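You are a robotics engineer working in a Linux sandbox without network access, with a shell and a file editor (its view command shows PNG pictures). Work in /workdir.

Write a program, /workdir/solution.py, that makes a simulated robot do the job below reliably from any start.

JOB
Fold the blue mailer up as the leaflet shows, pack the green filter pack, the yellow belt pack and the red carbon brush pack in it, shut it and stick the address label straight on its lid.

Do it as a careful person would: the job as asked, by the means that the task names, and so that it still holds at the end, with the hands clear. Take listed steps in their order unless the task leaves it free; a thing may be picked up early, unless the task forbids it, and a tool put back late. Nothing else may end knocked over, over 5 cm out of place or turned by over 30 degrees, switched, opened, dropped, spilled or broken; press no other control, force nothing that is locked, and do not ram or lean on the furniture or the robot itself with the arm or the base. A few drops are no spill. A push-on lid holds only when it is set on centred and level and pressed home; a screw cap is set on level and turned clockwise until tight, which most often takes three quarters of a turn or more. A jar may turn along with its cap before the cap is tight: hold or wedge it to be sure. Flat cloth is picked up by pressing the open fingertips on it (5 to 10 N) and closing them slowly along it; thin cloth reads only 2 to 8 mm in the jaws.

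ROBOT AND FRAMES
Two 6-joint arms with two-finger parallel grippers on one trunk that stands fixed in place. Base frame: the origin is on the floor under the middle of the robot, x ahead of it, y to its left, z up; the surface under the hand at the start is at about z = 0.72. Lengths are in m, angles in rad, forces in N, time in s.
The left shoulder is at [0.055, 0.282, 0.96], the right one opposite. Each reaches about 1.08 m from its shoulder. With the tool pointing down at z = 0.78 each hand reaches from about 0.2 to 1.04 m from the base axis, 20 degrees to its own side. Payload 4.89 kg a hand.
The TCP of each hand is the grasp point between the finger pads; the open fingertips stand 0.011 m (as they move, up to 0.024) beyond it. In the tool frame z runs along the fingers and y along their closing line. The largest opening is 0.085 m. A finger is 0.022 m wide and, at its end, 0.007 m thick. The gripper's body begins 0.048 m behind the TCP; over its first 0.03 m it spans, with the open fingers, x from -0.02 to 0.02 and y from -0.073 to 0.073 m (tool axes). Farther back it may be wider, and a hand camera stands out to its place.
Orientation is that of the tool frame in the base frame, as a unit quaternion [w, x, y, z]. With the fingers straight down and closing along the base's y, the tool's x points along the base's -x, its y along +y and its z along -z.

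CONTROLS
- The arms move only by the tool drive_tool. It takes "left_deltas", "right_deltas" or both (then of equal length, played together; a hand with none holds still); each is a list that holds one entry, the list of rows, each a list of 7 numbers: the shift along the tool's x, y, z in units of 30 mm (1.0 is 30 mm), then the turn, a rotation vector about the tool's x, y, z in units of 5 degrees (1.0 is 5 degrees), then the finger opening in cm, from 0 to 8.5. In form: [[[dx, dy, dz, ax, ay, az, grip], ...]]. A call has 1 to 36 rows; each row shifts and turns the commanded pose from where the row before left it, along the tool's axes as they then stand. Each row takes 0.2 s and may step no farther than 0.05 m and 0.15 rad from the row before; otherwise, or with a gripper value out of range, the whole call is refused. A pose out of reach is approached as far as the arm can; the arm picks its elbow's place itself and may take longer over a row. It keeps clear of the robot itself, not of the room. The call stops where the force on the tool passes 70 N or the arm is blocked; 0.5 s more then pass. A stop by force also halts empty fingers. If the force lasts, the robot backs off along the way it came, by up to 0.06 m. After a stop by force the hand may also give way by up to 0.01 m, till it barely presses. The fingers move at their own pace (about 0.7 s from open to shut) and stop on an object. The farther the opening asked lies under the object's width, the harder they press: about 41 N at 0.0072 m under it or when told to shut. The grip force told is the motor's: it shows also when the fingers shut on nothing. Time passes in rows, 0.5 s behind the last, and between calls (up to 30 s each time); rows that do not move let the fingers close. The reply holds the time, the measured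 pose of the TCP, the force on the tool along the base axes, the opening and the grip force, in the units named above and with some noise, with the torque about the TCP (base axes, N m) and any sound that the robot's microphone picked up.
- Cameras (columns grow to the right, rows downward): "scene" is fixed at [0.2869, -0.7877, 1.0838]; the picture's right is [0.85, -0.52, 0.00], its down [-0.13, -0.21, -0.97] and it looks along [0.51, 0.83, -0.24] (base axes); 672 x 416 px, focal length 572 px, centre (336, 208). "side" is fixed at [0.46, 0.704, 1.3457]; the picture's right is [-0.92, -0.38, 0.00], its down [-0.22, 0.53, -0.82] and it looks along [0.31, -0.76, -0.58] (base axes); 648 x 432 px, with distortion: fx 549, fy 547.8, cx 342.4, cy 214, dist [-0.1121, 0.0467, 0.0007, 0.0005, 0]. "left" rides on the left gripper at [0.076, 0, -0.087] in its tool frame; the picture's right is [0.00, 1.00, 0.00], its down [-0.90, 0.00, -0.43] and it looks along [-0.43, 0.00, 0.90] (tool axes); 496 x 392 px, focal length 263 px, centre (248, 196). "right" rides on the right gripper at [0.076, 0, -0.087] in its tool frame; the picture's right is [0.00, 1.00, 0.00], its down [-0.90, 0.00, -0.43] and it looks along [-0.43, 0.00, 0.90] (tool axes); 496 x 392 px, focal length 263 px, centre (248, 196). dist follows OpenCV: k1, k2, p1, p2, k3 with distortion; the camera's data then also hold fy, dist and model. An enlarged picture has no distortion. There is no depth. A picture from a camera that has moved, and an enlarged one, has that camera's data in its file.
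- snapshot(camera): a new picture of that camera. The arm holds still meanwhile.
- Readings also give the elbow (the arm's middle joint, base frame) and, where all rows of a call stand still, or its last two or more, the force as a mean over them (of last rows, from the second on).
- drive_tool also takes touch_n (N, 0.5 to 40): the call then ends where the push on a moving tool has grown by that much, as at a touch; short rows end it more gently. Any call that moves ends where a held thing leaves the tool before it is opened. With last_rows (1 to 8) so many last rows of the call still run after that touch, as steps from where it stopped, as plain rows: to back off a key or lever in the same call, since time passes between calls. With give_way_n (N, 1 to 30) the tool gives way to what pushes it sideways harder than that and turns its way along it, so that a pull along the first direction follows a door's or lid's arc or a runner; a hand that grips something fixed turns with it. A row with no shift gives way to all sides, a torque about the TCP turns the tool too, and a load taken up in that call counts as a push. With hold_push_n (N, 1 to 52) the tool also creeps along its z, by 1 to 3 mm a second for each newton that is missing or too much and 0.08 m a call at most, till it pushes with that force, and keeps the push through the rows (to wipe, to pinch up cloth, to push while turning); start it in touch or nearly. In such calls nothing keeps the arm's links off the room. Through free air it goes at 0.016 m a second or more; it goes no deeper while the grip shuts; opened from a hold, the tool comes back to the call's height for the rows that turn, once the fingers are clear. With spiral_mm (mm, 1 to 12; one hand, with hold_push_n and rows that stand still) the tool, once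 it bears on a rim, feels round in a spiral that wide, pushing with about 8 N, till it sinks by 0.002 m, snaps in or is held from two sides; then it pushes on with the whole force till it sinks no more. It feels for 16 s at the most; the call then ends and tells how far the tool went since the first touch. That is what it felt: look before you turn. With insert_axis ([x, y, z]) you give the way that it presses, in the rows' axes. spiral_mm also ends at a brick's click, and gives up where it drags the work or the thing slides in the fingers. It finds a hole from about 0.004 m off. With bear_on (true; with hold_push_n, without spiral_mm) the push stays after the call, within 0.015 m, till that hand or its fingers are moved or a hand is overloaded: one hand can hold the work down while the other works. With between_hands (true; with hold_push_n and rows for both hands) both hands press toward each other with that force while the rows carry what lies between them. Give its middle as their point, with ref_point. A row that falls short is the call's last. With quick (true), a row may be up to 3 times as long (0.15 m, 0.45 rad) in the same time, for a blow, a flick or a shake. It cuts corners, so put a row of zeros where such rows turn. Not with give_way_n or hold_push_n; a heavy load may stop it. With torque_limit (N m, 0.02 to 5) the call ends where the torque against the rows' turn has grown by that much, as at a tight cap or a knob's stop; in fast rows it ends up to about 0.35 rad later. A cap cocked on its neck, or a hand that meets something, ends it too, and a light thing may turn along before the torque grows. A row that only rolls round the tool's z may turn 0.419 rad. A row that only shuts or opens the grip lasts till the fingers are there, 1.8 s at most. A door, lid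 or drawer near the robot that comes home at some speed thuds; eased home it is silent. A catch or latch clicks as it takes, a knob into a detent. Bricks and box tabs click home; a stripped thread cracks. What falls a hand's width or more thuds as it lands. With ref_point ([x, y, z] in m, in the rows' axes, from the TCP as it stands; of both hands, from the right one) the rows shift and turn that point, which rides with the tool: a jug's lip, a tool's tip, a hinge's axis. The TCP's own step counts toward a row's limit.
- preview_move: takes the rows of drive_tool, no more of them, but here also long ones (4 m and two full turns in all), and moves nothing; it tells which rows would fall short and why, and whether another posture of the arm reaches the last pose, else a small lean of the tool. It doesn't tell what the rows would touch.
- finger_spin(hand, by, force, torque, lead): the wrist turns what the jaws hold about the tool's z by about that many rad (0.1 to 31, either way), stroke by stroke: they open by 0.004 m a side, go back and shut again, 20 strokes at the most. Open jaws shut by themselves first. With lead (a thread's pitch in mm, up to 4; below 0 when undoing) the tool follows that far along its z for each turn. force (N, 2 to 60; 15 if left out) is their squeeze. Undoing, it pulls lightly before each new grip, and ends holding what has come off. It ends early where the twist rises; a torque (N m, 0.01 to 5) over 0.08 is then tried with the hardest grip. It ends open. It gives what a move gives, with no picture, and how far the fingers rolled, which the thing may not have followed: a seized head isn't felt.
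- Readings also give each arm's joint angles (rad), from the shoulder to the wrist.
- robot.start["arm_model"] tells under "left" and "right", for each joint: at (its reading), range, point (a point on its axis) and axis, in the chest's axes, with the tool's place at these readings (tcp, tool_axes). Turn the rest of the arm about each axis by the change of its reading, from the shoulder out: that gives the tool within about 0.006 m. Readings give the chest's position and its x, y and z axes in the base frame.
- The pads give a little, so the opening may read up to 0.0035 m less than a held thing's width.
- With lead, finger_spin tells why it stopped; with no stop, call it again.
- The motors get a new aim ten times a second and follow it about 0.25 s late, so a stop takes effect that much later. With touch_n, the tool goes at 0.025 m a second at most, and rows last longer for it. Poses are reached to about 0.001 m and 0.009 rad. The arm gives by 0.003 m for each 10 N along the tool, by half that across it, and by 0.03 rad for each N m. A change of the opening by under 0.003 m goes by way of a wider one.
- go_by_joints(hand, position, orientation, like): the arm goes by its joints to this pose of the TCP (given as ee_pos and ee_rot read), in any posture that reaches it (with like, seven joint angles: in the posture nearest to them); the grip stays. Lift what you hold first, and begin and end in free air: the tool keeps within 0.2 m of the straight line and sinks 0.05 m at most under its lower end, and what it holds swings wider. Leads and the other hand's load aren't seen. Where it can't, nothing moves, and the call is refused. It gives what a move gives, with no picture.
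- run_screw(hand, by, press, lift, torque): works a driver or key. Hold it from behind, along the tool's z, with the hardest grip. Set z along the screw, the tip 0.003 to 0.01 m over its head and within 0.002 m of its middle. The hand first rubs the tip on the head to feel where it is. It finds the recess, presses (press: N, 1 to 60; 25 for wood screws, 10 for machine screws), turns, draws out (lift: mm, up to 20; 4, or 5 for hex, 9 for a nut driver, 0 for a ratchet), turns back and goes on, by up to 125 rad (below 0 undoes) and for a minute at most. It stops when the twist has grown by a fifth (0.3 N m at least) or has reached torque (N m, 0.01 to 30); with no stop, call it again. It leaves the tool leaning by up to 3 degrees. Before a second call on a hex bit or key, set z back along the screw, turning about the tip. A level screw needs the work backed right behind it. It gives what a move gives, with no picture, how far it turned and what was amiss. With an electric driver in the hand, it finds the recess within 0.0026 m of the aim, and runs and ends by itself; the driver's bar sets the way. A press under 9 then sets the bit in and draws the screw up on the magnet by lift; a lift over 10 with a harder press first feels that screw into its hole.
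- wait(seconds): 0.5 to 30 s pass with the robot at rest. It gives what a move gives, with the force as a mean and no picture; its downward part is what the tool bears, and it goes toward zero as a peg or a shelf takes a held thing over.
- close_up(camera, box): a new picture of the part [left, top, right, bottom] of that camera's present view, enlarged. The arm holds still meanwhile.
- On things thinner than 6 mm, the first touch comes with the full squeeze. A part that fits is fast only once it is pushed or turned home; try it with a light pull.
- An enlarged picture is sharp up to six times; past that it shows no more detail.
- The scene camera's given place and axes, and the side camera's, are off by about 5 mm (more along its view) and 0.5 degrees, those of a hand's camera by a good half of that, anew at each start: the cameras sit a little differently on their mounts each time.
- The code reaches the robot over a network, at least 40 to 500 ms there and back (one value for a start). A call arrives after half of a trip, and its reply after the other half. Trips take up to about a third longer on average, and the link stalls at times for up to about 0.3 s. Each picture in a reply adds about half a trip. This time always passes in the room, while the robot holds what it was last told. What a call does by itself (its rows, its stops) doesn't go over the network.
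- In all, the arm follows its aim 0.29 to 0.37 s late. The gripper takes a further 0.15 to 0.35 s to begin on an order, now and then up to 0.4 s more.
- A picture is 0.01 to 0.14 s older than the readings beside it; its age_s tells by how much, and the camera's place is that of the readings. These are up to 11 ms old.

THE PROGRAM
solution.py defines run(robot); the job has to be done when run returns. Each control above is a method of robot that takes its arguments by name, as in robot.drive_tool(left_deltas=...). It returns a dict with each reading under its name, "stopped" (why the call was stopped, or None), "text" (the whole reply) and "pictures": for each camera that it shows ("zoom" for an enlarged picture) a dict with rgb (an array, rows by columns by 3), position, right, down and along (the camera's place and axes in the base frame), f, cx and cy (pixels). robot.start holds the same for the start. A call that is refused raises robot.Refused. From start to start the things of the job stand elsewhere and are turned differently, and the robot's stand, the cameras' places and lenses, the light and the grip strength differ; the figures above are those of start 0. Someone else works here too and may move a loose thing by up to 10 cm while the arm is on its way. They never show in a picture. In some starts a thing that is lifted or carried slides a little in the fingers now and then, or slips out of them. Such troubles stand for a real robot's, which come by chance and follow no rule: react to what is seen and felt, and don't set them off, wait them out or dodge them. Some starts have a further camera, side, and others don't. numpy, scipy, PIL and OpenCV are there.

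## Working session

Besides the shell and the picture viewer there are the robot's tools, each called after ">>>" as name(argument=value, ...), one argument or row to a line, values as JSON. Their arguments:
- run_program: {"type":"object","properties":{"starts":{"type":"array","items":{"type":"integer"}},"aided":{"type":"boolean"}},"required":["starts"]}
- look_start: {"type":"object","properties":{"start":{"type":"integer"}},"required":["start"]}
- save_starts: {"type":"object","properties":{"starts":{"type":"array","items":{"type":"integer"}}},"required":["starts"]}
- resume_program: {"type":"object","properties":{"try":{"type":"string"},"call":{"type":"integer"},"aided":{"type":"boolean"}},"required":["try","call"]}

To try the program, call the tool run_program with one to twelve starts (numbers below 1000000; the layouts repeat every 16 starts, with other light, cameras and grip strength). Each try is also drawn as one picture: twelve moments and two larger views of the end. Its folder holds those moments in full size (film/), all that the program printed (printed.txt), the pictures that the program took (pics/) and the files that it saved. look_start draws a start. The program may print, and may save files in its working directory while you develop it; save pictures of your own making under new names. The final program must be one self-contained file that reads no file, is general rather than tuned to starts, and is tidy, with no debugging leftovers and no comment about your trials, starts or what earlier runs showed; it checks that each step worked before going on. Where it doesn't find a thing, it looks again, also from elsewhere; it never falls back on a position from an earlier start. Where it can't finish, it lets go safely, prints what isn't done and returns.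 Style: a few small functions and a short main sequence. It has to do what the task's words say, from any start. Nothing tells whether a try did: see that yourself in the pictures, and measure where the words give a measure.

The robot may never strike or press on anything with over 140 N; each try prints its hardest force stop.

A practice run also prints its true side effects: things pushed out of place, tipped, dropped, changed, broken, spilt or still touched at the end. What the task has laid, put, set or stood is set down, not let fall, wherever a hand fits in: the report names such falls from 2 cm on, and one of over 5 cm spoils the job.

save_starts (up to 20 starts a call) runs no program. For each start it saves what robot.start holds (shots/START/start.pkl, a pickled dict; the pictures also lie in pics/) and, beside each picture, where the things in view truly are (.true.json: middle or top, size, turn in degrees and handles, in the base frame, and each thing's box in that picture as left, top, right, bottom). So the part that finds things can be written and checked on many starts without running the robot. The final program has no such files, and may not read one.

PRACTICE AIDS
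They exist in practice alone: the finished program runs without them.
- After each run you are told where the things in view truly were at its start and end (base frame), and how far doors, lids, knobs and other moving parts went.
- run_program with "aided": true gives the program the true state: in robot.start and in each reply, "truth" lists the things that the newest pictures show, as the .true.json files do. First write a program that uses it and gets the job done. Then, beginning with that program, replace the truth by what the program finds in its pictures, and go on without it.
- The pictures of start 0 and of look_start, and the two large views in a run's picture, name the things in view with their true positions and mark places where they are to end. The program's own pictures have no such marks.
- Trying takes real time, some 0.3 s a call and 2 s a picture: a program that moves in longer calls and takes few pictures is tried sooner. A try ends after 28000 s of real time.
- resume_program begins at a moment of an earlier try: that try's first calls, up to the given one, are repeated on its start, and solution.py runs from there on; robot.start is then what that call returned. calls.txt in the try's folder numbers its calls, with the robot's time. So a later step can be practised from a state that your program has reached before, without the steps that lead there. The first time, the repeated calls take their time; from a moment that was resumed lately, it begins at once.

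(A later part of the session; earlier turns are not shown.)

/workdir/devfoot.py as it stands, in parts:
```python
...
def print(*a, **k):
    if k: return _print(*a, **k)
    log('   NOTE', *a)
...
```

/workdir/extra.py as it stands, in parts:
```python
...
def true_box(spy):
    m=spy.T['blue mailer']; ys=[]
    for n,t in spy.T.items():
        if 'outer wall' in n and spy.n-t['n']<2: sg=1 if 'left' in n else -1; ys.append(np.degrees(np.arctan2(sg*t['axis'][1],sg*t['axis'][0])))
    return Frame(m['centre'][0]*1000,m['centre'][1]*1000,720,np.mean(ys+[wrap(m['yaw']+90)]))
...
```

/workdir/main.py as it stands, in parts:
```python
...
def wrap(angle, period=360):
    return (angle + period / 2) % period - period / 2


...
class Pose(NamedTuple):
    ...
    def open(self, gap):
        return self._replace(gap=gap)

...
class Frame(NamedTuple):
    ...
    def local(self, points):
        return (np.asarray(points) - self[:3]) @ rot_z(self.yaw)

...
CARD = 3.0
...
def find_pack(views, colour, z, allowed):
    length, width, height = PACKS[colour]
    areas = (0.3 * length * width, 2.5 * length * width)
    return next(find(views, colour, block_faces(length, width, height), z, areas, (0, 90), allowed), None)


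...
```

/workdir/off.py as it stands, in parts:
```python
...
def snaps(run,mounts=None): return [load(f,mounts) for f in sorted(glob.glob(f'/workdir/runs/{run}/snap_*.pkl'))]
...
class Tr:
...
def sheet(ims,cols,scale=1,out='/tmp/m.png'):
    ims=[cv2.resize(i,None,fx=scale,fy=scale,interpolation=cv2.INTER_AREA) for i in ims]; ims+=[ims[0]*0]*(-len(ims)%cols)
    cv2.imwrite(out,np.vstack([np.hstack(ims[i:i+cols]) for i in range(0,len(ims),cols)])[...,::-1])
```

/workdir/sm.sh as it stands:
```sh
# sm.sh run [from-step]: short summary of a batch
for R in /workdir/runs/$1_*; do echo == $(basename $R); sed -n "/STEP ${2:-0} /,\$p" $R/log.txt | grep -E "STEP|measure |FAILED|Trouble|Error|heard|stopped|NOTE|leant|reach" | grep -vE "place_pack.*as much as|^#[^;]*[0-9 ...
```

>>> run_program(
  starts=[3,11,1,4],
  aided=true,
)

```text
start 3: the program ran to its end; ended at 788 s after 349 calls; force stops 0; side effects: none; picture: runs/067_start3/film.png
truly, at the start (base frame, m): blue mailer middle [0.711, 0.025, 0.721], turned -114.0 degrees; green filter pack middle [0.737, 0.313, 0.729], turned 150.0 degrees; blue mailer inside top [0.715, 0.023, 0.723], turned -114.0 degrees; yellow belt pack middle [1.025, 0.352, 0.728], turned 100.0 degrees; red carbon brush pack middle [0.957, 0.2, 0.729], turned -137.0 degrees; address label middle [0.909, -0.281, 0.795], turned -94.0 degrees; blue mailer right inner wall middle [0.631, -0.157, 0.721], turned to 0.0 degrees (shut 90.0, open 0.0); blue mailer right wall top middle [0.645, -0.126, 0.721], turned to 0.0 degrees (shut 90.0, open 0.0); blue mailer right outer wall middle [0.659, -0.094, 0.721], turned to -0.0 degrees (shut 90.0, open 0.0); blue mailer right front ear middle [0.587, -0.05, 0.721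], turned to -0.0 degrees (shut 90.0, open 0.0); blue mailer right back ear middle [0.74, -0.117, 0.721], turned to 0.0 degrees (shut 90.0, open 0.0); blue mailer front wall middle [0.634, 0.059, 0.721], turned to 0.0 degrees (shut 90.0, open 0.0); blue mailer right lid wing middle [0.821, -0.144, 0.721], turned to 0.0 degrees (shut 90.0, open 0.0); blue mailer back wall middle [0.789, -0.009, 0.721], turned to -0.0 degrees (shut 90.0, open 0.0); blue mailer left front ear middle [0.682, 0.167, 0.721], turned to -0.0 degrees (shut 90.0, open 0.0); blue mailer lid middle [0.866, -0.043, 0.721], turned to -0.0 degrees (shut 90.0, open 0.0)
truly, at the end (base frame, m): blue mailer middle [0.652, -0.003, 0.721], turned -93.0 degrees; green filter pack middle [0.653, -0.059, 0.732], turned 176.0 degrees; yellow belt pack middle [0.656, 0.006, 0.731], turned 177.0 degrees; red carbon brush pack middle [0.659, 0.061, 0.732], turned 177.0 degrees; address label middle [0.909, -0.281, 0.795], turned -94.0 degrees; blue mailer right wall top middle [0.648, -0.098, 0.785], turned to 88.7 degrees (shut 90.0, open 0.0); blue mailer left wall top middle [0.657, 0.092, 0.785], turned to 87.5 degrees (shut 90.0, open 0.0); blue mailer right lid wing middle [0.649, -0.089, 0.759], turned to 92.0 degrees (shut 90.0, open 0.0); blue mailer right outer wall middle [0.648, -0.101, 0.753], turned to 89.6 degrees (shut 90.0, open 0.0); blue mailer left lid wing middle [0.658, 0.084, 0.759], turned to 91.3 degrees (shut 90.0, open 0.0); blue mailer left front ear middle [0.627, 0.094, 0.752], turned to 89.5 degrees (shut 90.0, open 0.0); blue mailer left outer wall middle [0.657, 0.096, 0.753], turned to 89.6 degrees (shut 90.0, open 0.0); blue mailer right inner wall middle [0.648, -0.094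, 0.754], turned to 90.7 degrees (shut 90.0, open 0.0); blue mailer left inner wall middle [0.657, 0.089, 0.754], turned to 91.9 degrees (shut 90.0, open 0.0); blue mailer right back ear middle [0.677, -0.099, 0.751], turned to 89.5 degrees (shut 90.0, open 0.0); blue mailer left back ear middle [0.686, 0.091, 0.751], turned to 89.5 degrees (shut 90.0, open 0.0)
truly, parts that move: blue mailer right inner wall turns from 90 (shut) to 0 (open) degrees: 0 at the start, 0 to 107.1 on the way, 90.7 at the end; blue mailer right wall top turns from 90 (shut) to 0 (open) degrees: 0 at the start, -0.4 to 90.3 on the way, 88.7 at the end; blue mailer right outer wall turns from 90 (shut) to 0 (open) degrees: -0 at the start, -0 to 90.4 on the way, 89.6 at the end; blue mailer right front ear turns from 90 (shut) to 0 (open) degrees: -0 at the start, -43.5 to 168.2 on the way, 89.5 at the end; blue mailer right back ear turns from 90 (shut) to 0 (open) degrees: 0 at the start, -31.9 to 154.9 on the way, 89.5 at the end; blue mailer front wall turns from 90 (shut) to 0 (open) degrees: 0 at the start, 0 to 151 on the way, 89.1 at the end; blue mailer right lid wing turns from 90 (shut) to 0 (open) degrees: 0 at the start, 0 to 164.1 on the way, 92 at the end; blue mailer back wall turns from 90 (shut) to 0 (open) degrees: -0 at the start, -0 to 149.2 on the way, 91.2 at the end
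failed at 14 press the lid shut

start 11: the program ran to its end; ended at 504 s after 216 calls; force stops 0; side effects: none; picture: runs/067_start11/film.png
truly, at the start (base frame, m): blue mailer middle [0.648, -0.106, 0.721], turned -77.0 degrees; green filter pack middle [0.462, 0.15, 0.729], turned 71.0 degrees; blue mailer inside top [0.652, -0.105, 0.723], turned -77.0 degrees; yellow belt pack middle [0.644, 0.342, 0.728], turned -124.0 degrees; red carbon brush pack middle [0.686, 0.23, 0.729], turned -66.0 degrees; address label middle [0.94, -0.314, 0.795], turned -49.0 degrees; blue mailer right inner wall middle [0.695, -0.3, 0.721], turned to 0.0 degrees (shut 90.0, open 0.0); blue mailer right wall top middle [0.687, -0.267, 0.721], turned to 0.0 degrees (shut 90.0, open 0.0); blue mailer right outer wall middle [0.679, -0.233, 0.721], turned to -0.0 degrees (shut 90.0, open 0.0); blue mailer right front ear middle [0.595, -0.241, 0.721], turned to -0.0 degrees (shut 90.0, open 0.0); blue mailer right back ear middle [0.757, -0.202, 0.721], turned to 0.0 degrees (shut 90.0, open 0.0); blue mailer left inner wall middle [0.602, 0.087, 0.721], turned to 0.0 degrees (shut 90.0, open 0.0); blue mailer right lid wing middle [0.838, -0.174, 0.721], turned to 0.0 degrees (shut 90.0, open 0.0); blue mailer left wall top middle [0.61, 0.054, 0.721], turned to 0.0 degrees (shut 90.0, open 0.0); blue mailer front wall middle [0.566, -0.126, 0.721], turned to 0.0 degrees (shut 90.0, open 0.0); blue mailer back wall middle [0.731, -0.086, 0.721], turned to -0.0 degrees (shut 90.0, open 0.0)
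truly, at the end (base frame, m): blue mailer middle [0.603, -0.073, 0.721], turned -34.0 degrees; green filter pack middle [0.462, 0.15, 0.729], turned 71.0 degrees; blue mailer inside top [0.606, -0.07, 0.723], turned -34.0 degrees; yellow belt pack middle [0.644, 0.342, 0.728], turned -124.0 degrees; red carbon brush pack middle [0.686, 0.23, 0.729], turned -66.0 degrees; address label middle [0.94, -0.314, 0.795], turned -49.0 degrees; blue mailer left lid wing middle [0.549, 0.044, 0.836], turned to 0.0 degrees (shut 90.0, open 0.0); blue mailer right lid wing middle [0.732, -0.08, 0.836], turned to 0.8 degrees (shut 90.0, open 0.0); blue mailer right inner wall middle [0.733, -0.161, 0.785], turned to 1.0 degrees (shut 90.0, open 0.0); blue mailer tuck flap middle [0.645, -0.011, 0.915], turned to 1.0 degrees (shut 90.0, open 0.0); blue mailer right wall top middle [0.732, -0.16, 0.751], turned to 62.7 degrees (shut 90.0, open 0.0); blue mailer right front ear middle [0.665, -0.153, 0.753], turned to 87.8 degrees (shut 90.0, open 0.0); blue mailer left front ear middle [0.508, -0.047, 0.753], turned to 93.3 degrees (shut 90.0, open 0.0); blue mailer left back ear middle [0.542, 0.009, 0.754], turned to 86.6 degrees (shut 90.0, open 0.0); blue mailer right back ear middle [0.702, -0.099, 0.754], turned to 86.4 degrees (shut 90.0, open 0.0); blue mailer right outer wall middle [0.709, -0.144, 0.735], turned to 24.5 degrees (shut 90.0, open 0.0)
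truly, parts that move: blue mailer right inner wall turns from 90 (shut) to 0 (open) degrees: 0 at the start, 0 to 12.3 on the way, 1 at the end; blue mailer right wall top turns from 90 (shut) to 0 (open) degrees: 0 at the start, -0.3 to 106.9 on the way, 62.7 at the end; blue mailer right outer wall turns from 90 (shut) to 0 (open) degrees: -0 at the start, -0 to 67.9 on the way, 24.5 at the end; blue mailer right front ear turns from 90 (shut) to 0 (open) degrees: -0 at the start, -35.8 to 163.5 on the way, 87.8 at the end; blue mailer right back ear turns from 90 (shut) to 0 (open) degrees: 0 at the start, -33 to 157.6 on the way, 86.4 at the end; blue mailer left inner wall turns from 90 (shut) to 0 (open) degrees: 0 at the start, 0 to 0.2 on the way, 0.1 at the end; blue mailer right lid wing turns from 90 (shut) to 0 (open) degrees: 0 at the start, 0 to 1.2 on the way, 0.8 at the end; blue mailer left wall top turns from 90 (shut) to 0 (open) degrees: 0 at the start, 0 to 0.8 on the way, 0.5 at the end
failed at 7 lock the right wall

start 1: the program ran to its end; ended at 1023 s after 445 calls; force stops 0; side effects: none; picture: runs/067_start1/film.png
truly, at the start (base frame, m): blue mailer middle [0.741, -0.013, 0.721], turned -69.0 degrees; green filter pack middle [0.719, 0.281, 0.729], turned 59.0 degrees; blue mailer inside top [0.745, -0.012, 0.723], turned -69.0 degrees; yellow belt pack middle [0.877, 0.22, 0.728], turned 165.0 degrees; red carbon brush pack middle [0.879, 0.302, 0.729], turned 55.0 degrees; address label middle [0.92, -0.245, 0.795], turned -100.0 degrees; blue mailer left inner wall middle [0.671, 0.173, 0.721], turned to 0.0 degrees (shut 90.0, open 0.0); blue mailer left wall top middle [0.683, 0.141, 0.721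], turned to 0.0 degrees (shut 90.0, open 0.0); blue mailer right front ear middle [0.705, -0.154, 0.721], turned to -0.0 degrees (shut 90.0, open 0.0); blue mailer left outer wall middle [0.696, 0.108, 0.721], turned to -0.0 degrees (shut 90.0, open 0.0); blue mailer left back ear middle [0.778, 0.127, 0.721], turned to 0.0 degrees (shut 90.0, open 0.0); blue mailer left front ear middle [0.621, 0.068, 0.721], turned to -0.0 degrees (shut 90.0, open 0.0); blue mailer right wall top middle [0.8, -0.168, 0.721], turned to 0.0 degrees (shut 90.0, open 0.0); blue mailer front wall middle [0.662, -0.043, 0.721], turned to -0.0 degrees (shut 90.0, open 0.0); blue mailer right inner wall middle [0.812, -0.2, 0.721], turned to 0.0 degrees (shut 90.0, open 0.0); blue mailer right outer wall middle [0.787, -0.135, 0.721], turned to -0.0 degrees (shut 90.0, open 0.0)
truly, at the end (base frame, m): blue mailer middle [0.447, -0.067, 0.086], turned -99.0 degrees; green filter pack middle [0.489, -0.132, 0.012], turned 166.0 degrees; yellow belt pack middle [0.504, -0.047, 0.012], turned -17.0 degrees; red carbon brush pack middle [0.508, -0.09, 0.013], turned 162.0 degrees; address label middle [0.503, -0.091, 0.0], turned -95.0 degrees; label feeder middle [0.967, -0.253, 0.757], turned -100.0 degrees; leaflet middle [1.117, -0.021, 0.869], turned -91.0 degrees
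truly, parts that move: blue mailer left inner wall turns from 90 (shut) to 0 (open) degrees: 0 at the start, 0 to 110.4 on the way, 86.5 at the end; blue mailer left wall top turns from 90 (shut) to 0 (open) degrees: 0 at the start, 0 to 98.9 on the way, 92.9 at the end; blue mailer right front ear turns from 90 (shut) to 0 (open) degrees: -0 at the start, -47.8 to 163.1 on the way, 89.5 at the end; blue mailer left outer wall turns from 90 (shut) to 0 (open) degrees: -0 at the start, -0 to 90.4 on the way, 89.6 at the end; blue mailer left back ear turns from 90 (shut) to 0 (open) degrees: 0 at the start, -33.7 to 158.3 on the way, 89.5 at the end; blue mailer left front ear turns from 90 (shut) to 0 (open) degrees: -0 at the start, -47.8 to 164.8 on the way, 89.5 at the end; blue mailer right wall top turns from 90 (shut) to 0 (open) degrees: 0 at the start, -0.4 to 87.7 on the way, 86.5 at the end; blue mailer front wall turns from 90 (shut) to 0 (open) degrees: -0 at the start, -0 to 152.1 on the way, 89.9 at the end
failed at 17 press the label down

start 4: the program ran to its end; ended at 984 s after 398 calls; force stops 0; side effects: none; picture: runs/067_start4/film.png
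truly, at the start (base frame, m): blue mailer middle [0.684, -0.075, 0.721], turned -84.0 degrees; green filter pack middle [0.689, 0.254, 0.729], turned 144.0 degrees; blue mailer inside top [0.688, -0.075, 0.723], turned -84.0 degrees; yellow belt pack middle [0.839, 0.262, 0.728], turned -49.0 degrees; red carbon brush pack middle [0.92, 0.137, 0.729], turned 74.0 degrees; address label middle [0.921, -0.377, 0.795], turned -94.0 degrees; blue mailer right front ear middle [0.612, -0.201, 0.721], turned to -0.0 degrees (shut 90.0, open 0.0); blue mailer left inner wall middle [0.664, 0.123, 0.721], turned to 0.0 degrees (shut 90.0, open 0.0); blue mailer right outer wall middle [0.697, -0.204, 0.721], turned to -0.0 degrees (shut 90.0, open 0.0); blue mailer right wall top middle [0.7, -0.239, 0.721], turned to 0.0 degrees (shut 90.0, open 0.0); blue mailer left front ear middle [0.588, 0.034, 0.721], turned to -0.0 degrees (shut 90.0, open 0.0); blue mailer right inner wall middle [0.704, -0.273, 0.721], turned to 0.0 degrees (shut 90.0, open 0.0); blue mailer left wall top middle [0.667, 0.089, 0.721], turned to 0.0 degrees (shut 90.0, open 0.0); blue mailer front wall middle [0.599, -0.084, 0.721], turned to 0.0 degrees (shut 90.0, open 0.0); blue mailer left outer wall middle [0.671, 0.054, 0.721], turned to -0.0 degrees (shut 90.0, open 0.0); blue mailer right back ear middle [0.779, -0.184, 0.721], turned to 0.0 degrees (shut 90.0, open 0.0)
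truly, at the end (base frame, m): blue mailer middle [0.647, -0.06, 0.721], turned -94.0 degrees; green filter pack middle [0.647, -0.119, 0.732], turned 176.0 degrees; blue mailer inside top [0.651, -0.061, 0.723], turned -94.0 degrees; yellow belt pack middle [0.654, 0.001, 0.731], turned -4.0 degrees; red carbon brush pack middle [0.65, -0.057, 0.732], turned 176.0 degrees; address label middle [0.647, -0.08, 0.784], turned -94.0 degrees; blue mailer right wall top middle [0.641, -0.155, 0.785], turned to 88.3 degrees (shut 90.0, open 0.0); blue mailer left wall top middle [0.654, 0.035, 0.785], turned to 90.0 degrees (shut 90.0, open 0.0); blue mailer right front ear middle [0.611, -0.153, 0.752], turned to 89.5 degrees (shut 90.0, open 0.0); blue mailer right lid wing middle [0.643, -0.147, 0.759], turned to 90.9 degrees (shut 90.0, open 0.0); blue mailer left lid wing middle [0.655, 0.026, 0.759], turned to 91.5 degrees (shut 90.0, open 0.0); blue mailer left front ear middle [0.624, 0.037, 0.752], turned to 89.5 degrees (shut 90.0, open 0.0); blue mailer right outer wall middle [0.641, -0.159, 0.753], turned to 89.6 degrees (shut 90.0, open 0.0); blue mailer left outer wall middle [0.654, 0.038, 0.753], turned to 89.6 degrees (shut 90.0, open 0.0); blue mailer right inner wall middle [0.641, -0.152, 0.754], turned to 91.0 degrees (shut 90.0, open 0.0); blue mailer left inner wall middle [0.654, 0.031, 0.754], turned to 89.3 degrees (shut 90.0, open 0.0)
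truly, parts that move: blue mailer right front ear turns from 90 (shut) to 0 (open) degrees: -0 at the start, -35.4 to 164.9 on the way, 89.5 at the end; blue mailer left inner wall turns from 90 (shut) to 0 (open) degrees: 0 at the start, 0 to 106.3 on the way, 89.3 at the end; blue mailer right outer wall turns from 90 (shut) to 0 (open) degrees: -0 at the start, -0 to 90.4 on the way, 89.6 at the end; blue mailer right wall top turns from 90 (shut) to 0 (open) degrees: 0 at the start, -0.3 to 89.8 on the way, 88.3 at the end; blue mailer left front ear turns from 90 (shut) to 0 (open) degrees: -0 at the start, -35.4 to 160.2 on the way, 89.5 at the end; blue mailer right inner wall turns from 90 (shut) to 0 (open) degrees: 0 at the start, 0 to 108.4 on the way, 91 at the end; blue mailer left wall top turns from 90 (shut) to 0 (open) degrees: 0 at the start, 0 to 95.8 on the way, 90 at the end; blue mailer front wall turns from 90 (shut) to 0 (open) degrees: 0 at the start, 0 to 149 on the way, 89.1 at the end
```

```bash
cd /workdir; W=170 ./sm.sh 067
```

```text
== 067_start1
S0S1 0.91 moved [14.2 2.1] 5.2 ERR [1.2 0.7] -0.2 | 
 0.93 moved [8.8 0.8] 3.1 ERR [0.6 0.3] -0.2 | 
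S2 0.89 moved [ 2.9 -0.3] 1.1 ERR [0.4 0.3] -0.2 F=90/88 LFE=-21/-21 RFE=-21/-21 | 
S3 0.80 moved [ 2.4 -3.3] -2.7 ERR [-0.4 0.3] -0.1 F=89/88 B=40/40 | 
S4 0.77 moved [-1.6 0. ] 0.3 ERR [0.1 0.4] -0.1 F=86/85 B=87/87 LBE=-14/-14 RBE=-16/-14 | 
S5 0.90 moved [-0. -0.] 0.3 ERR [0.2 0.4] -0.4 F=90/88 LFE=88/93 B=73/73 LBE=89/89 | 
S6 0.92 moved [-1.3 0.1] -0.0 ERR [0.5 0.4] -0.4 F=90/89 RFE=89/92 B=73/73 RBE=89/89 | 
S7#134 t=331 lock_side>pinch_side:880 R[ -6. -95.3 33.5] F[-4.5 1.9 24.8] g9.9 heard: click, click
 0.89 moved [0.6 0.1] -0.0 ERR [-0.1 0.3] -0.4 F=90/90 B=84/84 RO=87/90 RT=53/86 RI=91/94 | 
 NOTE Trouble: the right top crease stands at 53 degrees
 0.90 moved [-0.3 -0.1] -0.1 ERR [0.1 0.3] -0.3 F=91/90 B=84/84 RO=89/90 RT=90/86 RI=90/94 | 
 0.86 moved [0.7 0.2] 0.5 ERR [-0.6 0.1] -0.5 F=90/90 B=91/91 RO=89/90 RT=90/86 RI=90/93 | 
S8#185 t=460 lock_side>pinch_side:880 L[-5.8 95.5 34.9] F[-3.7 5.5 27.7] g9.7 heard: click, click
 0.90 moved [ 0.6 -0.3] 0.5 ERR [-0.2 0.4] -0.2 F=90/90 B=91/91 LO=88/90 LT=90/94 LI=90/-99 | 
S9#239 t=564 pack_all>shove:1017 L[ 5.5 -20.6 16.4] F[ 0.8 -0.1 0.6] g0.0 stopped in row 5 (left hand): the force on the tool changed by as much as was asked; the commanded
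 0.88 moved [ 0.3 -0.2] 0.0 ERR [-0.5 1.5] -0.2 F=90/90 B=91/91 | 
S10 0.90 moved [-0.3 0.1] 0.2 ERR [-0.1 1.4] -0.4 F=90/90 B=90/91 LWg=92/94 | 
S11 0.85 moved [1. 0.3] 0.4 ERR [-0.2 1.1] -0.1 F=90/90 B=90/-99 RWg=90/92 | 
S12 0.81 moved [ 2.5 -1.3] 1.1 ERR [-0.8 1.2] -0.0 F=90/90 B=87/88 T=64/74 L=-3/-5 | 
S13 0.78 moved [0.7 0.5] -0.4 ERR [-1.5 0.6] 0.3 F=88/90 B=92/91 T=92/-99 L=72/74 | 
S14 0.66 moved [1.9 3.2] 0.1 ERR [-4.6 -3.5] 0.2 F=88/90 B=92/89 T=89/-99 L=89/79 | 
S15S16 0.72 moved [-0.5 1. ] 0.2 ERR [-5. -3.3] 0.0 F=87/90 B=92/89 L=88/79 | 
S17 NOTE Trouble: the label is not on the lid
 NOTE matches [np.float64(0.84), np.float64(0.73)]
 0.73 moved [-58. -1.3] -0.1 ERR [-0.2 -0.6] 0.1 F=85/90 B=92/91 L=76/77 | 
 NOTE Trouble: the label is not on the lid
 0.76 moved [-29.8 -1.3] 0.1 ERR [-0.6 1.4] -0.0 F=82/90 B=92/91 L=90/79 | 
#411 t=963 attempt>press_label:1209 L[-25.1 -9.6 74.9] F[-0.2 -0.3 -0.3] g0.0 heard: thud, thud, thud
 NOTE Trouble: the label is not on the lid
 FAILED [np.float64(0.0), np.float64(0.0), np.float64(0.07)]
FAILED Traceback (most recent call last):
 if not any(attempt(cell, step, expected) for _ in range(TRIES)): raise Trouble('gave up')
<run_path>.Trouble: gave up
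== 067_start11
S0S1 0.90 moved [17.9 -4.3] -8.9 ERR [ 0.1 -0.4] 0.1 | 
 0.91 moved [12.6 -2.4] -5.2 ERR [0.3 0.3] -0.0 | 
S2 0.88 moved [ 3.2 -1.2] 1.1 ERR [0.1 0.1] -0.0 F=87/86 LFE=-15/-15 RFE=-15/-15 | 
S3 0.77 moved [ 1.9 -4.7] -2.5 ERR [-0.8 -0.2] 0.2 F=86/86 B=40/40 | 
S4 0.82 moved [-1.1 -0.1] 0.1 ERR [-1.1 -0.2] 0.2 F=84/84 B=88/87 LBE=-15/-14 RBE=-15/-14 | 
S5 0.87 moved [ 0.4 -0.7] 0.1 ERR [-0.7 -0.2] 0.1 F=87/86 LFE=89/94 B=74/74 LBE=88/87 | 
S6 0.88 moved [0.3 0.3] 0.0 ERR [-0.9 -0.5] 0.1 F=87/86 RFE=89/92 B=75/74 RBE=89/88 | 
S7 NOTE Trouble: the side wall does not fold flat
 NOTE matches [np.float64(0.73), np.float64(0.9)]
 0.90 moved [17.6 41.7] 17.2 ERR [-0.4 -0.4] -0.1 F=88/86 B=83/82 RO=41/35 RT=-20/63 RI=80/1 | 
 0.84 moved [-0.9 0. ] -0.3 ERR [-0.1 0.4] 0.2 F=88/86 B=84/83 RO=32/24 RT=-20/63 RI=80/1 | 
 NOTE Trouble: the right outer crease stands at 32 degrees
 0.87 moved [0.1 0.3] -0.0 ERR [-0.1 0.1] 0.2 F=88/86 B=84/83 RO=32/24 RT=-20/63 RI=80/1 | 
 0.87 moved [-0.1 1. ] -0.0 ERR [-0.5 -0. ] 0.2 F=88/86 B=84/83 RO=32/24 RT=-25/63 RI=84/1 | 
 NOTE Trouble: the right outer crease stands at 32 degrees
 0.86 moved [ 0.1 -0.1] 0.0 ERR [-0.6 0.1] 0.2 F=87/86 B=84/83 RO=33/24 RT=-20/63 RI=80/1 | 
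FAILED Traceback (most recent call last):
 if not any(attempt(cell, step, expected) for _ in range(TRIES)): raise Trouble('gave up')
<run_path>.Trouble: gave up
== 067_start3
S0S1 0.93 moved [21. 4.1] -8.1 ERR [ 0.2 -0.4] 0.3 | 
 0.94 moved [14.6 0.5] -5.5 ERR [0.3 0.3] 0.2 | 
S2 0.90 moved [ 2. -0.7] 0.7 ERR [ 0.3 -0.6] 0.1 F=89/87 LFE=-19/-19 RFE=-18/-19 | 
S3 0.80 moved [ 2.7 -2.9] -2.8 ERR [-0.4 -0.7] 0.0 F=87/87 B=40/40 | 
S4 0.85 moved [-2. 0.1] 0.3 ERR [-0.4 -0.9] -0.4 F=86/85 B=87/86 LBE=-14/-13 RBE=-15/-13 | 
S5 0.89 moved [ 1.1 -1. ] -0.3 ERR [-0.4 -0.8] -0.0 F=88/88 LFE=89/94 B=73/73 LBE=88/87 | 
S6 0.92 moved [0.3 0.6] 0.1 ERR [ 0.2 -0.4] -0.1 F=89/88 RFE=88/94 B=74/74 RBE=87/87 | 
S7#137 t=324 lock_side>seat_side:890 R[ -6.9 -92.6 67.1] F[-4.4 0.4 26.8] g0.2 heard: click, click
 0.88 moved [ 0.4 -0.2] 0.2 ERR [-1.1 -1.2] -0.3 F=90/90 B=84/84 RO=89/90 RT=90/87 RI=90/92 | 
S8#159 t=384 lock_side>seat_side:890 L[-5.7 93.5 67.1] F[-4.2 0. 23.8] g0.1 heard: click, click
 0.88 moved [ 0.4 -1.7] 0.1 ERR [-0.5 -0.5] 0.1 F=89/90 B=91/90 LO=88/90 LT=90/88 LI=90/-99 | 
S9#217 t=494 pick_pack>rake:955 L[357.5 369.6 23.5] F[ 0.6 -0.4 0.5] g0.0 stopped in row 17 (left hand): the force on the tool changed by as much as was asked; the commande
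 0.88 moved [ 0.1 -0.2] -0.0 ERR [-0.6 -0.3] 0.1 F=90/90 B=91/-99 | 
S10 0.90 moved [-0.2 0.1] 0.0 ERR [-0.4 -0.4] 0.4 F=90/90 B=90/91 LWg=89/92 | 
S11 0.88 moved [ 0.6 -0.3] 0.2 ERR [ 0.1 -0. ] 0.2 F=90/90 B=90/91 RWg=90/92 | 
S12 0.92 moved [ 1.6 -0.5] 0.6 ERR [-0.5 0.5] -0.1 F=90/90 B=86/87 T=76/75 L=-3/-5 | 
S13 0.84 moved [-1.2 -0.7] -1.1 ERR [-1.3 -0.9] -0.1 F=89/89 B=92/91 T=92/-99 L=73/74 | 
S14 0.91 moved [-0.7 -0.8] 0.0 ERR [-0.5 -0.1] -0.1 F=88/89 B=90/91 T=90/-99 L=83/91 | 
 NOTE Trouble: the lid crease stands at 83 degrees
 0.92 moved [0.2 0.1] 0.0 ERR [-0.7 -0.2] -0.2 F=88/89 B=90/91 T=90/-99 L=83/91 | 
 0.88 moved [-0.1 -0. ] 0.0 ERR [-0.6 -0.1] -0.2 F=89/89 B=90/91 T=89/-99 L=83/91 | 
 NOTE Trouble: the lid crease stands at 83 degrees
 0.86 moved [0.1 0. ] -0.0 ERR [-0.7 -0.2] -0.2 F=89/89 B=90/91 T=89/-99 L=84/91 | 
 0.92 moved [-0.1 -0.2] 0.0 ERR [-0.6 0. ] -0.2 F=89/89 B=90/91 T=89/-99 L=83/91 | 
 NOTE Trouble: the lid crease stands at 83 degrees
 0.91 moved [0. 0.2] -0.0 ERR [-0.6 -0.2] -0.1 F=89/89 B=90/91 T=89/-99 L=83/91 | 
FAILED Traceback (most recent call last):
 if not any(attempt(cell, step, expected) for _ in range(TRIES)): raise Trouble('gave up')
<run_path>.Trouble: gave up
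== 067_start4
S0S1 0.93 moved [11. -5.1] 2.5 ERR [ 0.7 -0.3] -0.1 | 
 0.93 moved [ 6.1 -2.3] 1.8 ERR [ 1.2 -0. ] -0.1 | 
S2 0.86 moved [ 1.9 -0.3] 0.7 ERR [ 0.3 -0.7] 0.2 F=87/86 LFE=-16/-15 RFE=-15/-15 | 
S3 0.78 moved [ 2.6 -3.9] -3.2 ERR [-0.4 0.2] 0.5 F=86/86 B=41/41 | 
S4 0.80 moved [-2.4 0.4] 0.4 ERR [ 0.1 -0.3] 0.3 F=85/84 B=87/87 LBE=-14/-13 RBE=-15/-13 | 
S5 0.89 moved [-1.4 -0.5] 0.1 ERR [0.4 0.1] 0.2 F=88/87 LFE=88/90 B=73/73 LBE=89/89 | 
S6 0.91 moved [0.7 0.6] -0.4 ERR [-0.3 -0.5] 0.6 F=88/87 RFE=89/93 B=74/74 RBE=90/88 | 
S7#133 t=341 lock_side>pinch_side:880 R[ -6. -95.7 32.4] F[-5. -1.2 25.6] g9.8 heard: click, click
 0.88 moved [ 0.3 -0.2] -0.4 ERR [ 0.4 -0.2] 0.0 F=91/90 B=84/84 RO=90/90 RT=90/85 RI=90/94 | 
S8 NOTE Trouble: the side wall does not fold flat
 0.90 moved [-0.7 -0.7] -0.1 ERR [0. 0.4] 0.1 F=90/90 B=91/90 LO=88/90 LT=90/77 LI=90/102 | 
#168 t=445 lock_side>pinch_side:875 L[-6.1 95.2 35.1] F[-0. 0.2 -0.2] g12.5 heard: click, click
 0.89 moved [-1.6 -0.5] -0.8 ERR [0.6 0.9] 0.6 F=90/90 B=90/90 LO=88/90 LT=90/90 LI=90/89 | 
S9 0.90 moved [0.2 0. ] 0.0 ERR [0.4 0.9] 0.5 F=91/90 B=90/90 | 
S10 0.88 moved [-0.1 -0.9] -0.4 ERR [0.5 0.8] 0.5 F=91/90 B=89/91 LWg=89/92 | 
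S11 0.87 moved [ 0.9 -0.2] 0.3 ERR [0.6 1. ] 0.3 F=91/90 B=90/-99 RWg=91/91 | 
S12 0.92 moved [0.4 0.2] 0.0 ERR [0.3 0.8] 0.2 F=90/90 B=86/88 T=77/75 L=-3/-5 | 
S13 0.82 moved [0.7 0.8] -0.6 ERR [-0.3 -1. ] 0.4 F=90/90 B=92/91 T=92/-99 L=72/73 | 
S14 0.91 moved [-0.5 -0.3] 0.1 ERR [ 0.1 -0.7] 0.3 F=88/89 B=90/91 T=90/-99 L=82/90 | 
 NOTE Trouble: the lid crease stands at 82 degrees
 0.92 moved [ 0.1 -0.8] -0.0 ERR [0. 0.2] 0.3 F=88/89 B=91/91 T=90/-99 L=83/90 | 
 0.86 moved [0.5 0. ] -0.0 ERR [-0.5 0.1] 0.4 F=89/89 B=91/91 T=89/-99 L=85/91 | 
S15S16 0.90 moved [-0.5 0.2] 0.1 ERR [ 0. -0.1] 0.2 F=89/89 B=90/91 L=83/91 | 
S17 0.90 moved [ 0.2 -0.4] 0.0 ERR [-0.2 0.3] 0.2 F=89/89 B=90/91 L=83/91 | 
 NOTE Trouble: the lid crease stands at 83 degrees
 0.88 moved [ 0.3 -0.3] 0.0 ERR [-0.5 0.7] 0.2 F=89/89 B=90/91 L=84/91 | 
 0.89 moved [0.6 0.5] -0.0 ERR [-1.1 0.1] 0.2 F=89/89 B=91/91 L=84/91 | 
```

```bash
cd /workdir
sed -n '/STEP 7 /,/NOTE matches/p' runs/067_start11/log.txt | cut -c1-230; echo; sed -n '/STEP 9 /,/STEP 10 /p' runs/067_start1/log.txt | cut -c1-130
```

```text
STEP 7 lock the right wall (call 124)
#125 t=278 lock_side>grip_wall:728 L[-53.3  50.   33.1] F[ 1.  -0.3  0.7] g2.6
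#126 t=286 lock_side>right_back_wall:831 R[   0.2 -189.9  250. ] F[-0.1 -0.7  0.4] g0.0
#127 t=288 lock_side>roll_side:856 R[ -93.3 -210.6   93.6] F[ 0.2 -0.7 -0.4] g0.0
#128 t=291 roll_side>tilt:740 L[-53.3  56.1  41. ] F[-0.6  0.6  0.2] g2.6
#129 t=293 lock_side>roll_side:858 R[ -38.7 -209.8   15.5] F[-0.5 -0.6  0.6] g0.0
#130 t=295 roll_side>tilt:740 L[-52.9  49.8  33. ] F[0.2 0.4 1.2] g3.4
#131 t=303 lock_side>roll_side:860 L[-47.8  50.2  35.8] F[12.1  1.2  7.3] g10.1 R[ -9.  -77.4  69.2] F[-10.3  -3.9   1.4] g53.8
#132 t=308 lock_side>pinch_side:875 R[ -7.1 -94.4  38.7] F[-2.6  2.   5.5] g32.7
#133 t=316 lock_side>pinch_side:878 R[ -6.9 -96.7  38.5] F[-3.1 -2.8  4.6] g32.4
#134 t=320 lock_side>pinch_side:878 R[ -7.1 -95.9  38.3] F[-4.3 -2.1  3.3] g31.8
#135 t=323 lock_side>pinch_side:878 R[ -7.  -96.3  38.1] F[-5.5 -1.9  5. ] g31.8
   NOTE Trouble: the side wall does not fold flat
#136 t=324 attempt>let_go:1257 L[-53.5  50.8  32.2] F[0.3 0.2 0.3] g39.2 stopped in row 4 (right hand): the held thing left the tool; the commanded pose is now the measured one
#137 t=327 attempt>let_go:1257 L[-50.8  58.4 146.4] F[-0.5  0.   0.6] g39.2
#138 t=330 attempt>let_go:1257 R[ -9.2 -96.2 153. ] F[-1.   0.4  0.1] g62.0
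#139 t=333 measure>look_round:538 L[-39.8 185.6 255.1] F[-0.8  0.3  1. ] g85.0 R[ -38.8 -182.9  256.3] F[-0.4 -1.   0. ] g84.9
#142 t=337 measure>look_round:538 L[ 20.1 168.6 249.9] F[-0.8 -0.2 -0.5] g85.0 R[  20.4 -170.2  249.8] F[0.3 1.  0.7] g84.9
#145 t=340 measure>measure:606 L[-40.2 186.  253.9] F[ 0.3 -0.3 -0.2] g85.0 R[ -40.3 -185.1  254.8] F[ 0.5 -0.3  0. ] g84.9
#146 t=344 measure>look_round:538 L[-40.1 185.5 255. ] F[-0.3  0.6  0.2] g85.0 R[ -40.9 -186.1  255.1] F[-0.2  0.8  0.3] g84.9
#149 t=347 measure>look_round:538 L[ 19.7 170.8 250. ] F[ 0.1 -0.2 -0.1] g85.0 R[  19.6 -169.8  250.1] F[0.7 0.2 0.7] g84.9
#152 t=350 measure>measure:606 L[-39.8 184.6 253.9] F[ 0.7  0.4 -0.5] g85.0 R[ -40.1 -184.9  254.8] F[-0.2  0.7  0.7] g84.9
   NOTE matches [np.float64(0.73), np.float64(0.9)]

STEP 9 put the packs in (call 200)
#201 t=492 packs_inside>travel:932 L[  3.   -0.3 168.5] F[-0.3 -0.7 -1. ] g84.7
#203 t=496 locate_pack>travel:932 L[  1.3 332.9 146.2] F[ 0.5  0.2 -0.1] g84.7
#205 t=499 pick_pack>travel:932 L[ 45.4 314.9 101.5] F[-1.   0.8 -0.1] g69.9
#206 t=501 pack_all>pick_pack:976 L[ 44.8 315.1  42.9] F[-1.1  0.3  0.4] g69.9
#208 t=503 pack_all>pick_pack:980 L[ 46.  316.3   7.3] F[0.2 0.1 0.9] g69.9
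#209 t=505 pack_all>pick_pack:981 L[ 46.4 315.5   8.9] F[ 1.1 -0.3 -0.3] g50.1
#210 t=506 pack_all>pick_pack:983 L[ 47.2 317.2  96.3] F[ 0.4 -0.1  0.6] g50.1
#211 t=510 place_pack>travel:932 L[ -5.9 -18.5  99.1] F[-0.1 -0.5 -0.3] g50.1
#213 t=512 pack_all>place_pack:997 L[  2.8 -19.8  28.9] F[-1.8 -0.2 -0.4] g50.1
#214 t=514 pack_all>place_pack:998 L[  2.4 -20.6  11.9] F[ 0.4 -0.6  0.8] g50.1 stopped in row 7 (left hand): the force on the too
#215 t=517 pack_all>place_pack:1001 L[ -5.3 -21.5 100.7] F[-0.2  0.   0.5] g55.3
#216 t=521 packs_inside>travel:932 L[  2.8  -1.7 166.4] F[-0.5 -0.1 -0.1] g85.0
#218 t=524 pack_all>shove:1016 L[ 6.9 20.9 35.2] F[ 0.2 -0.3 -0.4] g0.1
#219 t=526 pack_all>shove:1017 L[ 5.4 21.1  9.6] F[0.3 0.1 0. ] g0.1
#220 t=528 pack_all>shove:1018 L[ -9.5  22.4 107.9] F[-0.4 -0.3 -0.8] g0.1
#221 t=532 packs_inside>travel:932 L[  3.    1.3 168.5] F[-0.5  0.1 -0.3] g85.0
#223 t=536 locate_pack>travel:932 L[152.6 257.8 150.3] F[-0.7  0.6  0.4] g85.0
#225 t=538 pick_pack>travel:932 L[197.4 240.1  98.8] F[-0.8  0.1  0.1] g62.3
#226 t=540 pack_all>pick_pack:976 L[197.4 240.4  43.3] F[ 1.  -0.4  0.1] g62.3
#228 t=542 pack_all>pick_pack:980 L[197.  241.5   9.3] F[-0.9 -0.3 -0.5] g62.3
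#229 t=545 pack_all>pick_pack:981 L[197.1 241.9   9.9] F[-0.   1.  -0.3] g41.1
#230 t=546 pack_all>pick_pack:983 L[197.4 242.5  96. ] F[-0.5 -1.   0.1] g41.1
#231 t=549 place_pack>travel:932 L[-4.6 22.7 99.6] F[ 0.3  0.5 -0.3] g41.1
#233 t=551 pack_all>place_pack:997 L[ 2.2 21.2 28.9] F[0.5 0.3 0.1] g41.1
#234 t=553 pack_all>place_pack:998 L[ 2.7 22.7 12.7] F[0.2 0.3 0.2] g41.1 stopped in row 7 (left hand): the force on the tool chan
#235 t=555 pack_all>place_pack:1001 L[ -7.4  22.7 103.4] F[-0.6 -0.8  0. ] g47.7
#236 t=559 packs_inside>travel:932 L[ -0.3   2.5 166.4] F[ 0.2  0.1 -1. ] g85.0
#238 t=562 pack_all>shove:1016 L[  4.8 -21.3  38.4] F[-0.   0.7  0. ] g0.0
#239 t=564 pack_all>shove:1017 L[  5.5 -20.6  16.4] F[ 0.8 -0.1  0.6] g0.0 stopped in row 5 (left hand): the force on the tool cha
#240 t=567 pack_all>shove:1018 L[-11.8 -16.4 105.4] F[-0.  -0.2 -0.2] g0.0
#241 t=571 packs_inside>travel:932 L[  2.8   1.2 167. ] F[ 0.  -0.8 -0.3] g85.0
#243 t=575 locate_pack>travel:932 L[159.6 330.6 147.2] F[-0.1 -0.5  1. ] g85.0
#245 t=578 pick_pack>travel:932 L[208.3 323.4 100.7] F[-0.2 -1.1  0.4] g56.7
#246 t=579 pack_all>pick_pack:976 L[207.3 322.1  44.2] F[ 0.5 -1.2 -0.5] g56.7
#248 t=582 pack_all>pick_pack:980 L[208.  321.5   9.3] F[-0.4 -0.6 -0.6] g56.7
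#249 t=584 pack_all>pick_pack:981 L[208.9 321.4   9.5] F[ 0.7 -0.8  1. ] g36.3
#250 t=586 pack_all>pick_pack:983 L[207.  321.5  95.6] F[ 0.1  0.1 -0.6] g36.3
#251 t=590 place_pack>travel:932 L[-5.9  5.3 98.7] F[-0.1 -0.3 -0.5] g36.3
#253 t=591 pack_all>place_pack:997 L[ 2.1  2.9 27.9] F[0.2 0.4 0.2] g36.3
#254 t=594 pack_all>place_pack:998 L[ 3.2  3.  12.1] F[ 1.  -0.3  0.1] g36.3 stopped in row 7 (left hand): the force on the tool c
#255 t=596 pack_all>place_pack:1001 L[ -6.8   1.9 101. ] F[ 0.1 -1.   1. ] g41.3
#256 t=600 packs_inside>travel:932 L[  6.    0.1 168.4] F[-0.6  0.4 -0.4] g85.0
#258 t=602 measure>look_round:538 L[-41.4 185.5 256.2] F[ 0.5 -0.5  1. ] g85.0 R[ -39.5 -184.6  255.4] F[-0.8  0.2  0.1] g84.7
#261 t=606 measure>look_round:538 L[ 19.2 170.2 247.7] F[ 0.2 -0.4  0.5] g85.0 R[  19.8 -170.3  249.3] F[-0.1  1.1 -0.1] g84.7
#264 t=610 measure>measure:606 L[-39.6 184.7 254.6] F[0.8 0.  0.4] g85.0 R[ -40.  -184.4  255.2] F[0.  0.4 0. ] g84.7
   measure 0.88 moved [ 0.3 -0.2] 0.0 z 719.8 ERR [-0.5  1.5] -0.2 F=90/90 B=91/91 | 
   real 956
STEP 10 fold the left wing (call 264)
```

```bash
cd /workdir; sed -n '/STEP 13 /,/STEP 17 /p' runs/067_start1/log.txt | grep -v look_round | cut -c1-200; echo; sed -n '/STEP 8 /,/STEP 9 /p' runs/067_start4/log.txt | grep -v look_round | cut -c1-170
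```

```text
STEP 13 tuck the lid in (call 303)
#304 t=725 tuck_lid_in>brace:1045 L[ -4.  103.7  62.9] F[-1.7 -0.1 20.4] g64.1
#305 t=732 attempt>tuck_lid_in:1124 L[ -4.  104.   62.8] F[-2.4  0.4 20.2] g64.8 R[-16.3  15.3 132.6] F[ 0.9 -0.1  2.6] g59.4
#306 t=737 attempt>tuck_lid_in:1125 L[ -3.9 104.2  62.7] F[-1.7  0.5 18.4] g64.8 R[-25.7  14.5  87.6] F[-2.4 -0.3  3.9] g39.7
#307 t=741 attempt>tuck_lid_in:1126 L[ -3.9 104.3  62.6] F[-1.   0.7 19. ] g64.8 R[-39.5  14.5  74.5] F[-0.5  0.5  6. ] g48.7
#308 t=743 attempt>tuck_lid_in:1127 L[ -3.8 104.2  62.6] F[-1.5  1.5 19.2] g64.8 R[-39.6 -65.7 170.4] F[ 0.1 -1.5  0.6] g48.5
#309 t=745 tuck_lid_in>release_brace:1049 L[ -4.1 118.   87.4] F[ 0.3 -0.3  0.6] g62.1 stopped in row 2 (left hand): the held thing left the tool; the commanded pose is now the measured one
#310 t=746 tuck_lid_in>release_brace:1049 L[ -5.1 132.2 131.3] F[-0.4 -0.2  0.1] g62.1
#317 t=757 measure>measure:606 L[-40.4 185.8 255.1] F[-0.8  0.1 -0.8] g85.0 R[ -40.1 -185.4  254.4] F[-0.2  0.8  0.2] g85.0
   measure 0.78 moved [0.7 0.5] -0.4 z 719.9 ERR [-1.5  0.6] 0.3 F=88/90 B=92/91 T=92/-99 L=72/74 | 
   real 1239
STEP 14 press the lid shut (call 317)
#318 t=765 attempt>press_lid:1133 R[-30.2   0.1  81.1] F[-5.4 -3.2 42.6] g0.0
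#319 t=768 attempt>press_lid:1134 R[-33.1 -60.7 167.6] F[-0.3 -0.6 -0.5] g0.0
#326 t=779 measure>measure:606 L[-38.1 185.2 255.1] F[-0.1  0.6  0.8] g85.0 R[ -39.7 -186.3  255.4] F[-0.1 -0.4  0.6] g84.8
   measure 0.66 moved [1.9 3.2] 0.1 z 719.9 ERR [-4.6 -3.5] 0.2 F=88/90 B=92/89 T=89/-99 L=89/79 | 
   real 1273
STEP 15 peel the label (call 326)
#327 t=782 peel_label>locate_label:1151 R[ 130.7 -227.9  185.1] F[-0.3  0.4 -0.1] g84.8
#329 t=786 attempt>peel_label:1164 R[ 132.9 -253.1  104.8] F[-0.1  0.1  0.1] g36.4
#331 t=791 attempt>peel_label:1171 R[ 158.4 -262.8   81.3] F[ 0.6 -1.7  0.8] g0.6
#332 t=796 attempt>peel_label:1172 R[ 158.7 -263.2  181.2] F[ 0.7 -0.7  0.6] g0.6
   real 1302
STEP 16 lay the label on the lid (call 333)
#334 t=799 attempt>lay_label:1182 R[-19.9 -54.4 132.5] F[-0.4  0.1 -0.7] g0.6
#335 t=801 attempt>lay_label:1184 L[ 59.5  75.8 191.4] F[-0.7 -0.3  0. ] g85.0
#337 t=804 attempt>lay_label:1185 L[ 25.7  43.5 196.3] F[-0.4 -0.5  0.3] g85.0
#339 t=806 attempt>lay_label:1186 L[  5.5  76.2 166.8] F[-0.2  0.6  0. ] g0.2
#340 t=810 attempt>lay_label:1187 R[-19.8 -54.2  86.4] F[-3.7 -0.6 26.5] g0.6
#341 t=813 attempt>lay_label:1188 L[  5.6 -11.8  79.2] F[-4.2  8.8 31.1] g0.2 R[-19.5 -54.4  86.2] F[-1.5  0.5 23.9] g0.6
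#342 t=821 attempt>lay_label:1190 L[  6.1 -13.4  79.1] F[-3.9  5.5 31.1] g0.2 R[-61.  -93.3 194.6] F[ 0.7 -0.4 -0.1] g12.4
#343 t=822 attempt>lay_label:1191 L[  3.5  46.7 144.9] F[-0.8  0.4  0.3] g0.2
#350 t=834 measure>measure:606 L[-38.7 185.2 254.1] F[-0.4  0.4  0.6] g84.8 R[ -40.3 -183.7  255.4] F[ 0.1 -0.8  0.4] g84.8
   measure 0.72 moved [-0.5  1. ] 0.2 z 719.9 ERR [-5.  -3.3] 0.0 F=87/90 B=92/89 L=88/79 | 
   real 1383
STEP 17 press the label down (call 350)

STEP 8 lock the left wall (call 145)
#146 t=370 lock_side>grip_wall:728 R[-54.  -50.2  33.6] F[-0.9 -0.4  1.1] g2.8
#147 t=376 lock_side>right_back_wall:831 L[ -0.5 189.8 250.2] F[ 0.8  0.5 -0.4] g0.0
#148 t=378 lock_side>roll_side:856 L[-95.1 209.7  95.4] F[-0.7 -0.5  0. ] g0.0
#149 t=381 roll_side>tilt:740 R[-53.4 -56.3  41.2] F[ 1.  -0.4 -1.2] g2.8
#150 t=383 lock_side>roll_side:858 L[-39.9 209.4  15.1] F[ 0.1  0.2 -0.3] g0.0
#151 t=386 roll_side>tilt:740 R[-53.3 -49.7  34.1] F[1.  0.1 0. ] g3.2
#152 t=394 lock_side>roll_side:860 L[-6.8 76.8 67.6] F[ 0.1 -0.4  1.8] g50.0
#153 t=399 lock_side>pinch_side:875 L[-6.8 92.8 35.6] F[-1.  -7.3  1.1] g19.7 R[-53.8 -47.8  33.9] F[ 1.1  6.1 -0.3] g3.2
#154 t=403 lock_side>pinch_side:878 L[-6.4 94.2 36.7] F[-0.4 -4.6  3.9] g14.6
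#155 t=406 lock_side>pinch_side:878 L[-6.3 94.7 37.4] F[-0.8 -3.7  4.5] g12.5
#156 t=410 lock_side>pinch_side:878 L[-6.3 95.  37. ] F[-1.9 -3.   3.6] g11.4
   NOTE Trouble: the side wall does not fold flat
#157 t=413 attempt>let_go:1257 L[ -9.9  94.1 150.6] F[ 0.2  0.2 -0.2] g41.5
#158 t=417 attempt>let_go:1257 R[-54.6 -55.4 147.8] F[-0.3 -0.6 -0.3] g33.1
#165 t=429 measure>measure:606 L[-40.3 185.2 255.7] F[-0.6 -0.4  0.3] g85.0 R[ -40.7 -184.9  255.5] F[ 0.5 -0.3  0.5] g84.9
   measure 0.90 moved [-0.7 -0.7] -0.1 z 720.0 ERR [0.  0.4] 0.1 F=90/90 B=91/90 LO=88/90 LT=90/77 LI=90/102 | 
#166 t=436 lock_side>grip_wall:728 R[-55.1 -48.7  33.8] F[-1.1 -0.8  0.2] g2.9
#167 t=440 lock_side>regain_side:868 L[-5.7 76.6 47.7] F[-0.2  0.6  0.8] g50.1
#168 t=445 lock_side>pinch_side:875 L[-6.1 95.2 35.1] F[-0.   0.2 -0.2] g12.5 heard: click, click
#169 t=449 lock_side>pinch_side:878 L[-6.  95.5 35. ] F[ 0.1 -1.1 -1. ] g9.5
#170 t=451 lock_side>pinch_side:880 L[-6.  95.3 34.2] F[-5.7  1.7 25.1] g9.5
#171 t=454 lock_side>pinch_side:881 L[-6.4 89.1 79.9] F[-0.4  0.1 -1. ] g24.2
#172 t=455 lock_side>seat_side:888 L[-6.3 94.4 79.9] F[-0.3 -0.2  0.3] g0.1
#173 t=458 lock_side>seat_side:890 L[-6.4 93.2 66.8] F[-5.3 -0.3 25.4] g0.1
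#174 t=460 lock_side>seat_side:891 L[-15.5 134.7 134.5] F[-0.   0.5  0.3] g0.1
#175 t=462 lock_side>release_wall:734 R[-55.  -68.7 102.4] F[-0.2 -0.6  0.9] g35.0
#176 t=466 lock_side>seat_side:888 R[ -7.5 -94.8  79.8] F[0.4 0.1 0.4] g0.1
#177 t=469 lock_side>seat_side:890 R[ -5.8 -93.2  66.8] F[-5.9  0.1 25.3] g0.1
#178 t=470 lock_side>seat_side:891 R[ -15.  -134.4  134.6] F[ 0.2  0.1 -0.8] g0.1
#185 t=480 measure>measure:606 L[-40.2 185.  255.3] F[-0.3  0.6 -0.3] g85.0 R[ -40.8 -185.   255.4] F[ 0.3 -0.4  0. ] g85.0
   measure 0.89 moved [-1.6 -0.5] -0.8 z 720.0 ERR [0.6 0.9] 0.6 F=90/90 B=90/90 LO=88/90 LT=90/90 LI=90/89 | 
   real 772
STEP 9 put the packs in (call 185)
```

```bash
cd /workdir; python3 - <<'E'
exec(open('off.py').read())
S={d['n']:d for d in snaps('067_start1')}
ims=[]
for n in (217,222,237,242,257):
    d=S[n]; c=d['cell']; v=d['view']()
    b=true_box(Tr(d)); o=''
    for t in d['truth']:
        if 'pack' in t['name']:
            col=t['name'].split()[0]; p=find_pack([v],col,c.box.z+CARD,partial(in_box,c))
            q=b.local(np.array(t['centre'])*1000)
            if abs(q[1])<100: o+=f" {col} true {q} {wrap(t['yaw']-b.yaw,180):.0f} seen {c.box.local(p[:3]) if p else None} {wrap(p.yaw-c.box.yaw,180) if p else 0:.0f}"
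    print(n,o); ims.append(d['picture']['rgb'])
ims+=[S[n]['picture']['rgb'] for n in (321,324,325,336,338,348,349)]
sheet(ims,4,0.75)
E
```

```text
217  green true [  4.1 -21.4  12. ] 0 seen [  4.3 -21.7   3. ] 0
222  green true [  3.3 -54.5  12. ] -1 seen [  2.6 -55.7   3. ] -1
237  green true [  3.3 -54.5  12. ] -1 seen [  2.3 -55.7   3. ] -1 yellow true [ 4.9 21.7 11. ] 0 seen [ 6.2 21.4  3. ] 0
242  green true [  3.4 -53.5  12. ] 0 seen [  2.3 -54.4   3. ] -0 yellow true [ 6.  56.7 11. ] -3 seen [ 5.8 58.1  3. ] -4
257  green true [  3.6 -61.6  12. ] 2 seen [  2.6 -62.1   3. ] 2 yellow true [ 6.2 59.7 11. ] -3 seen [ 6.1 61.   3. ] -4 red true [ 4.2  1.6 12. ] 0 seen [5.5 1.9 3. ] -0
```

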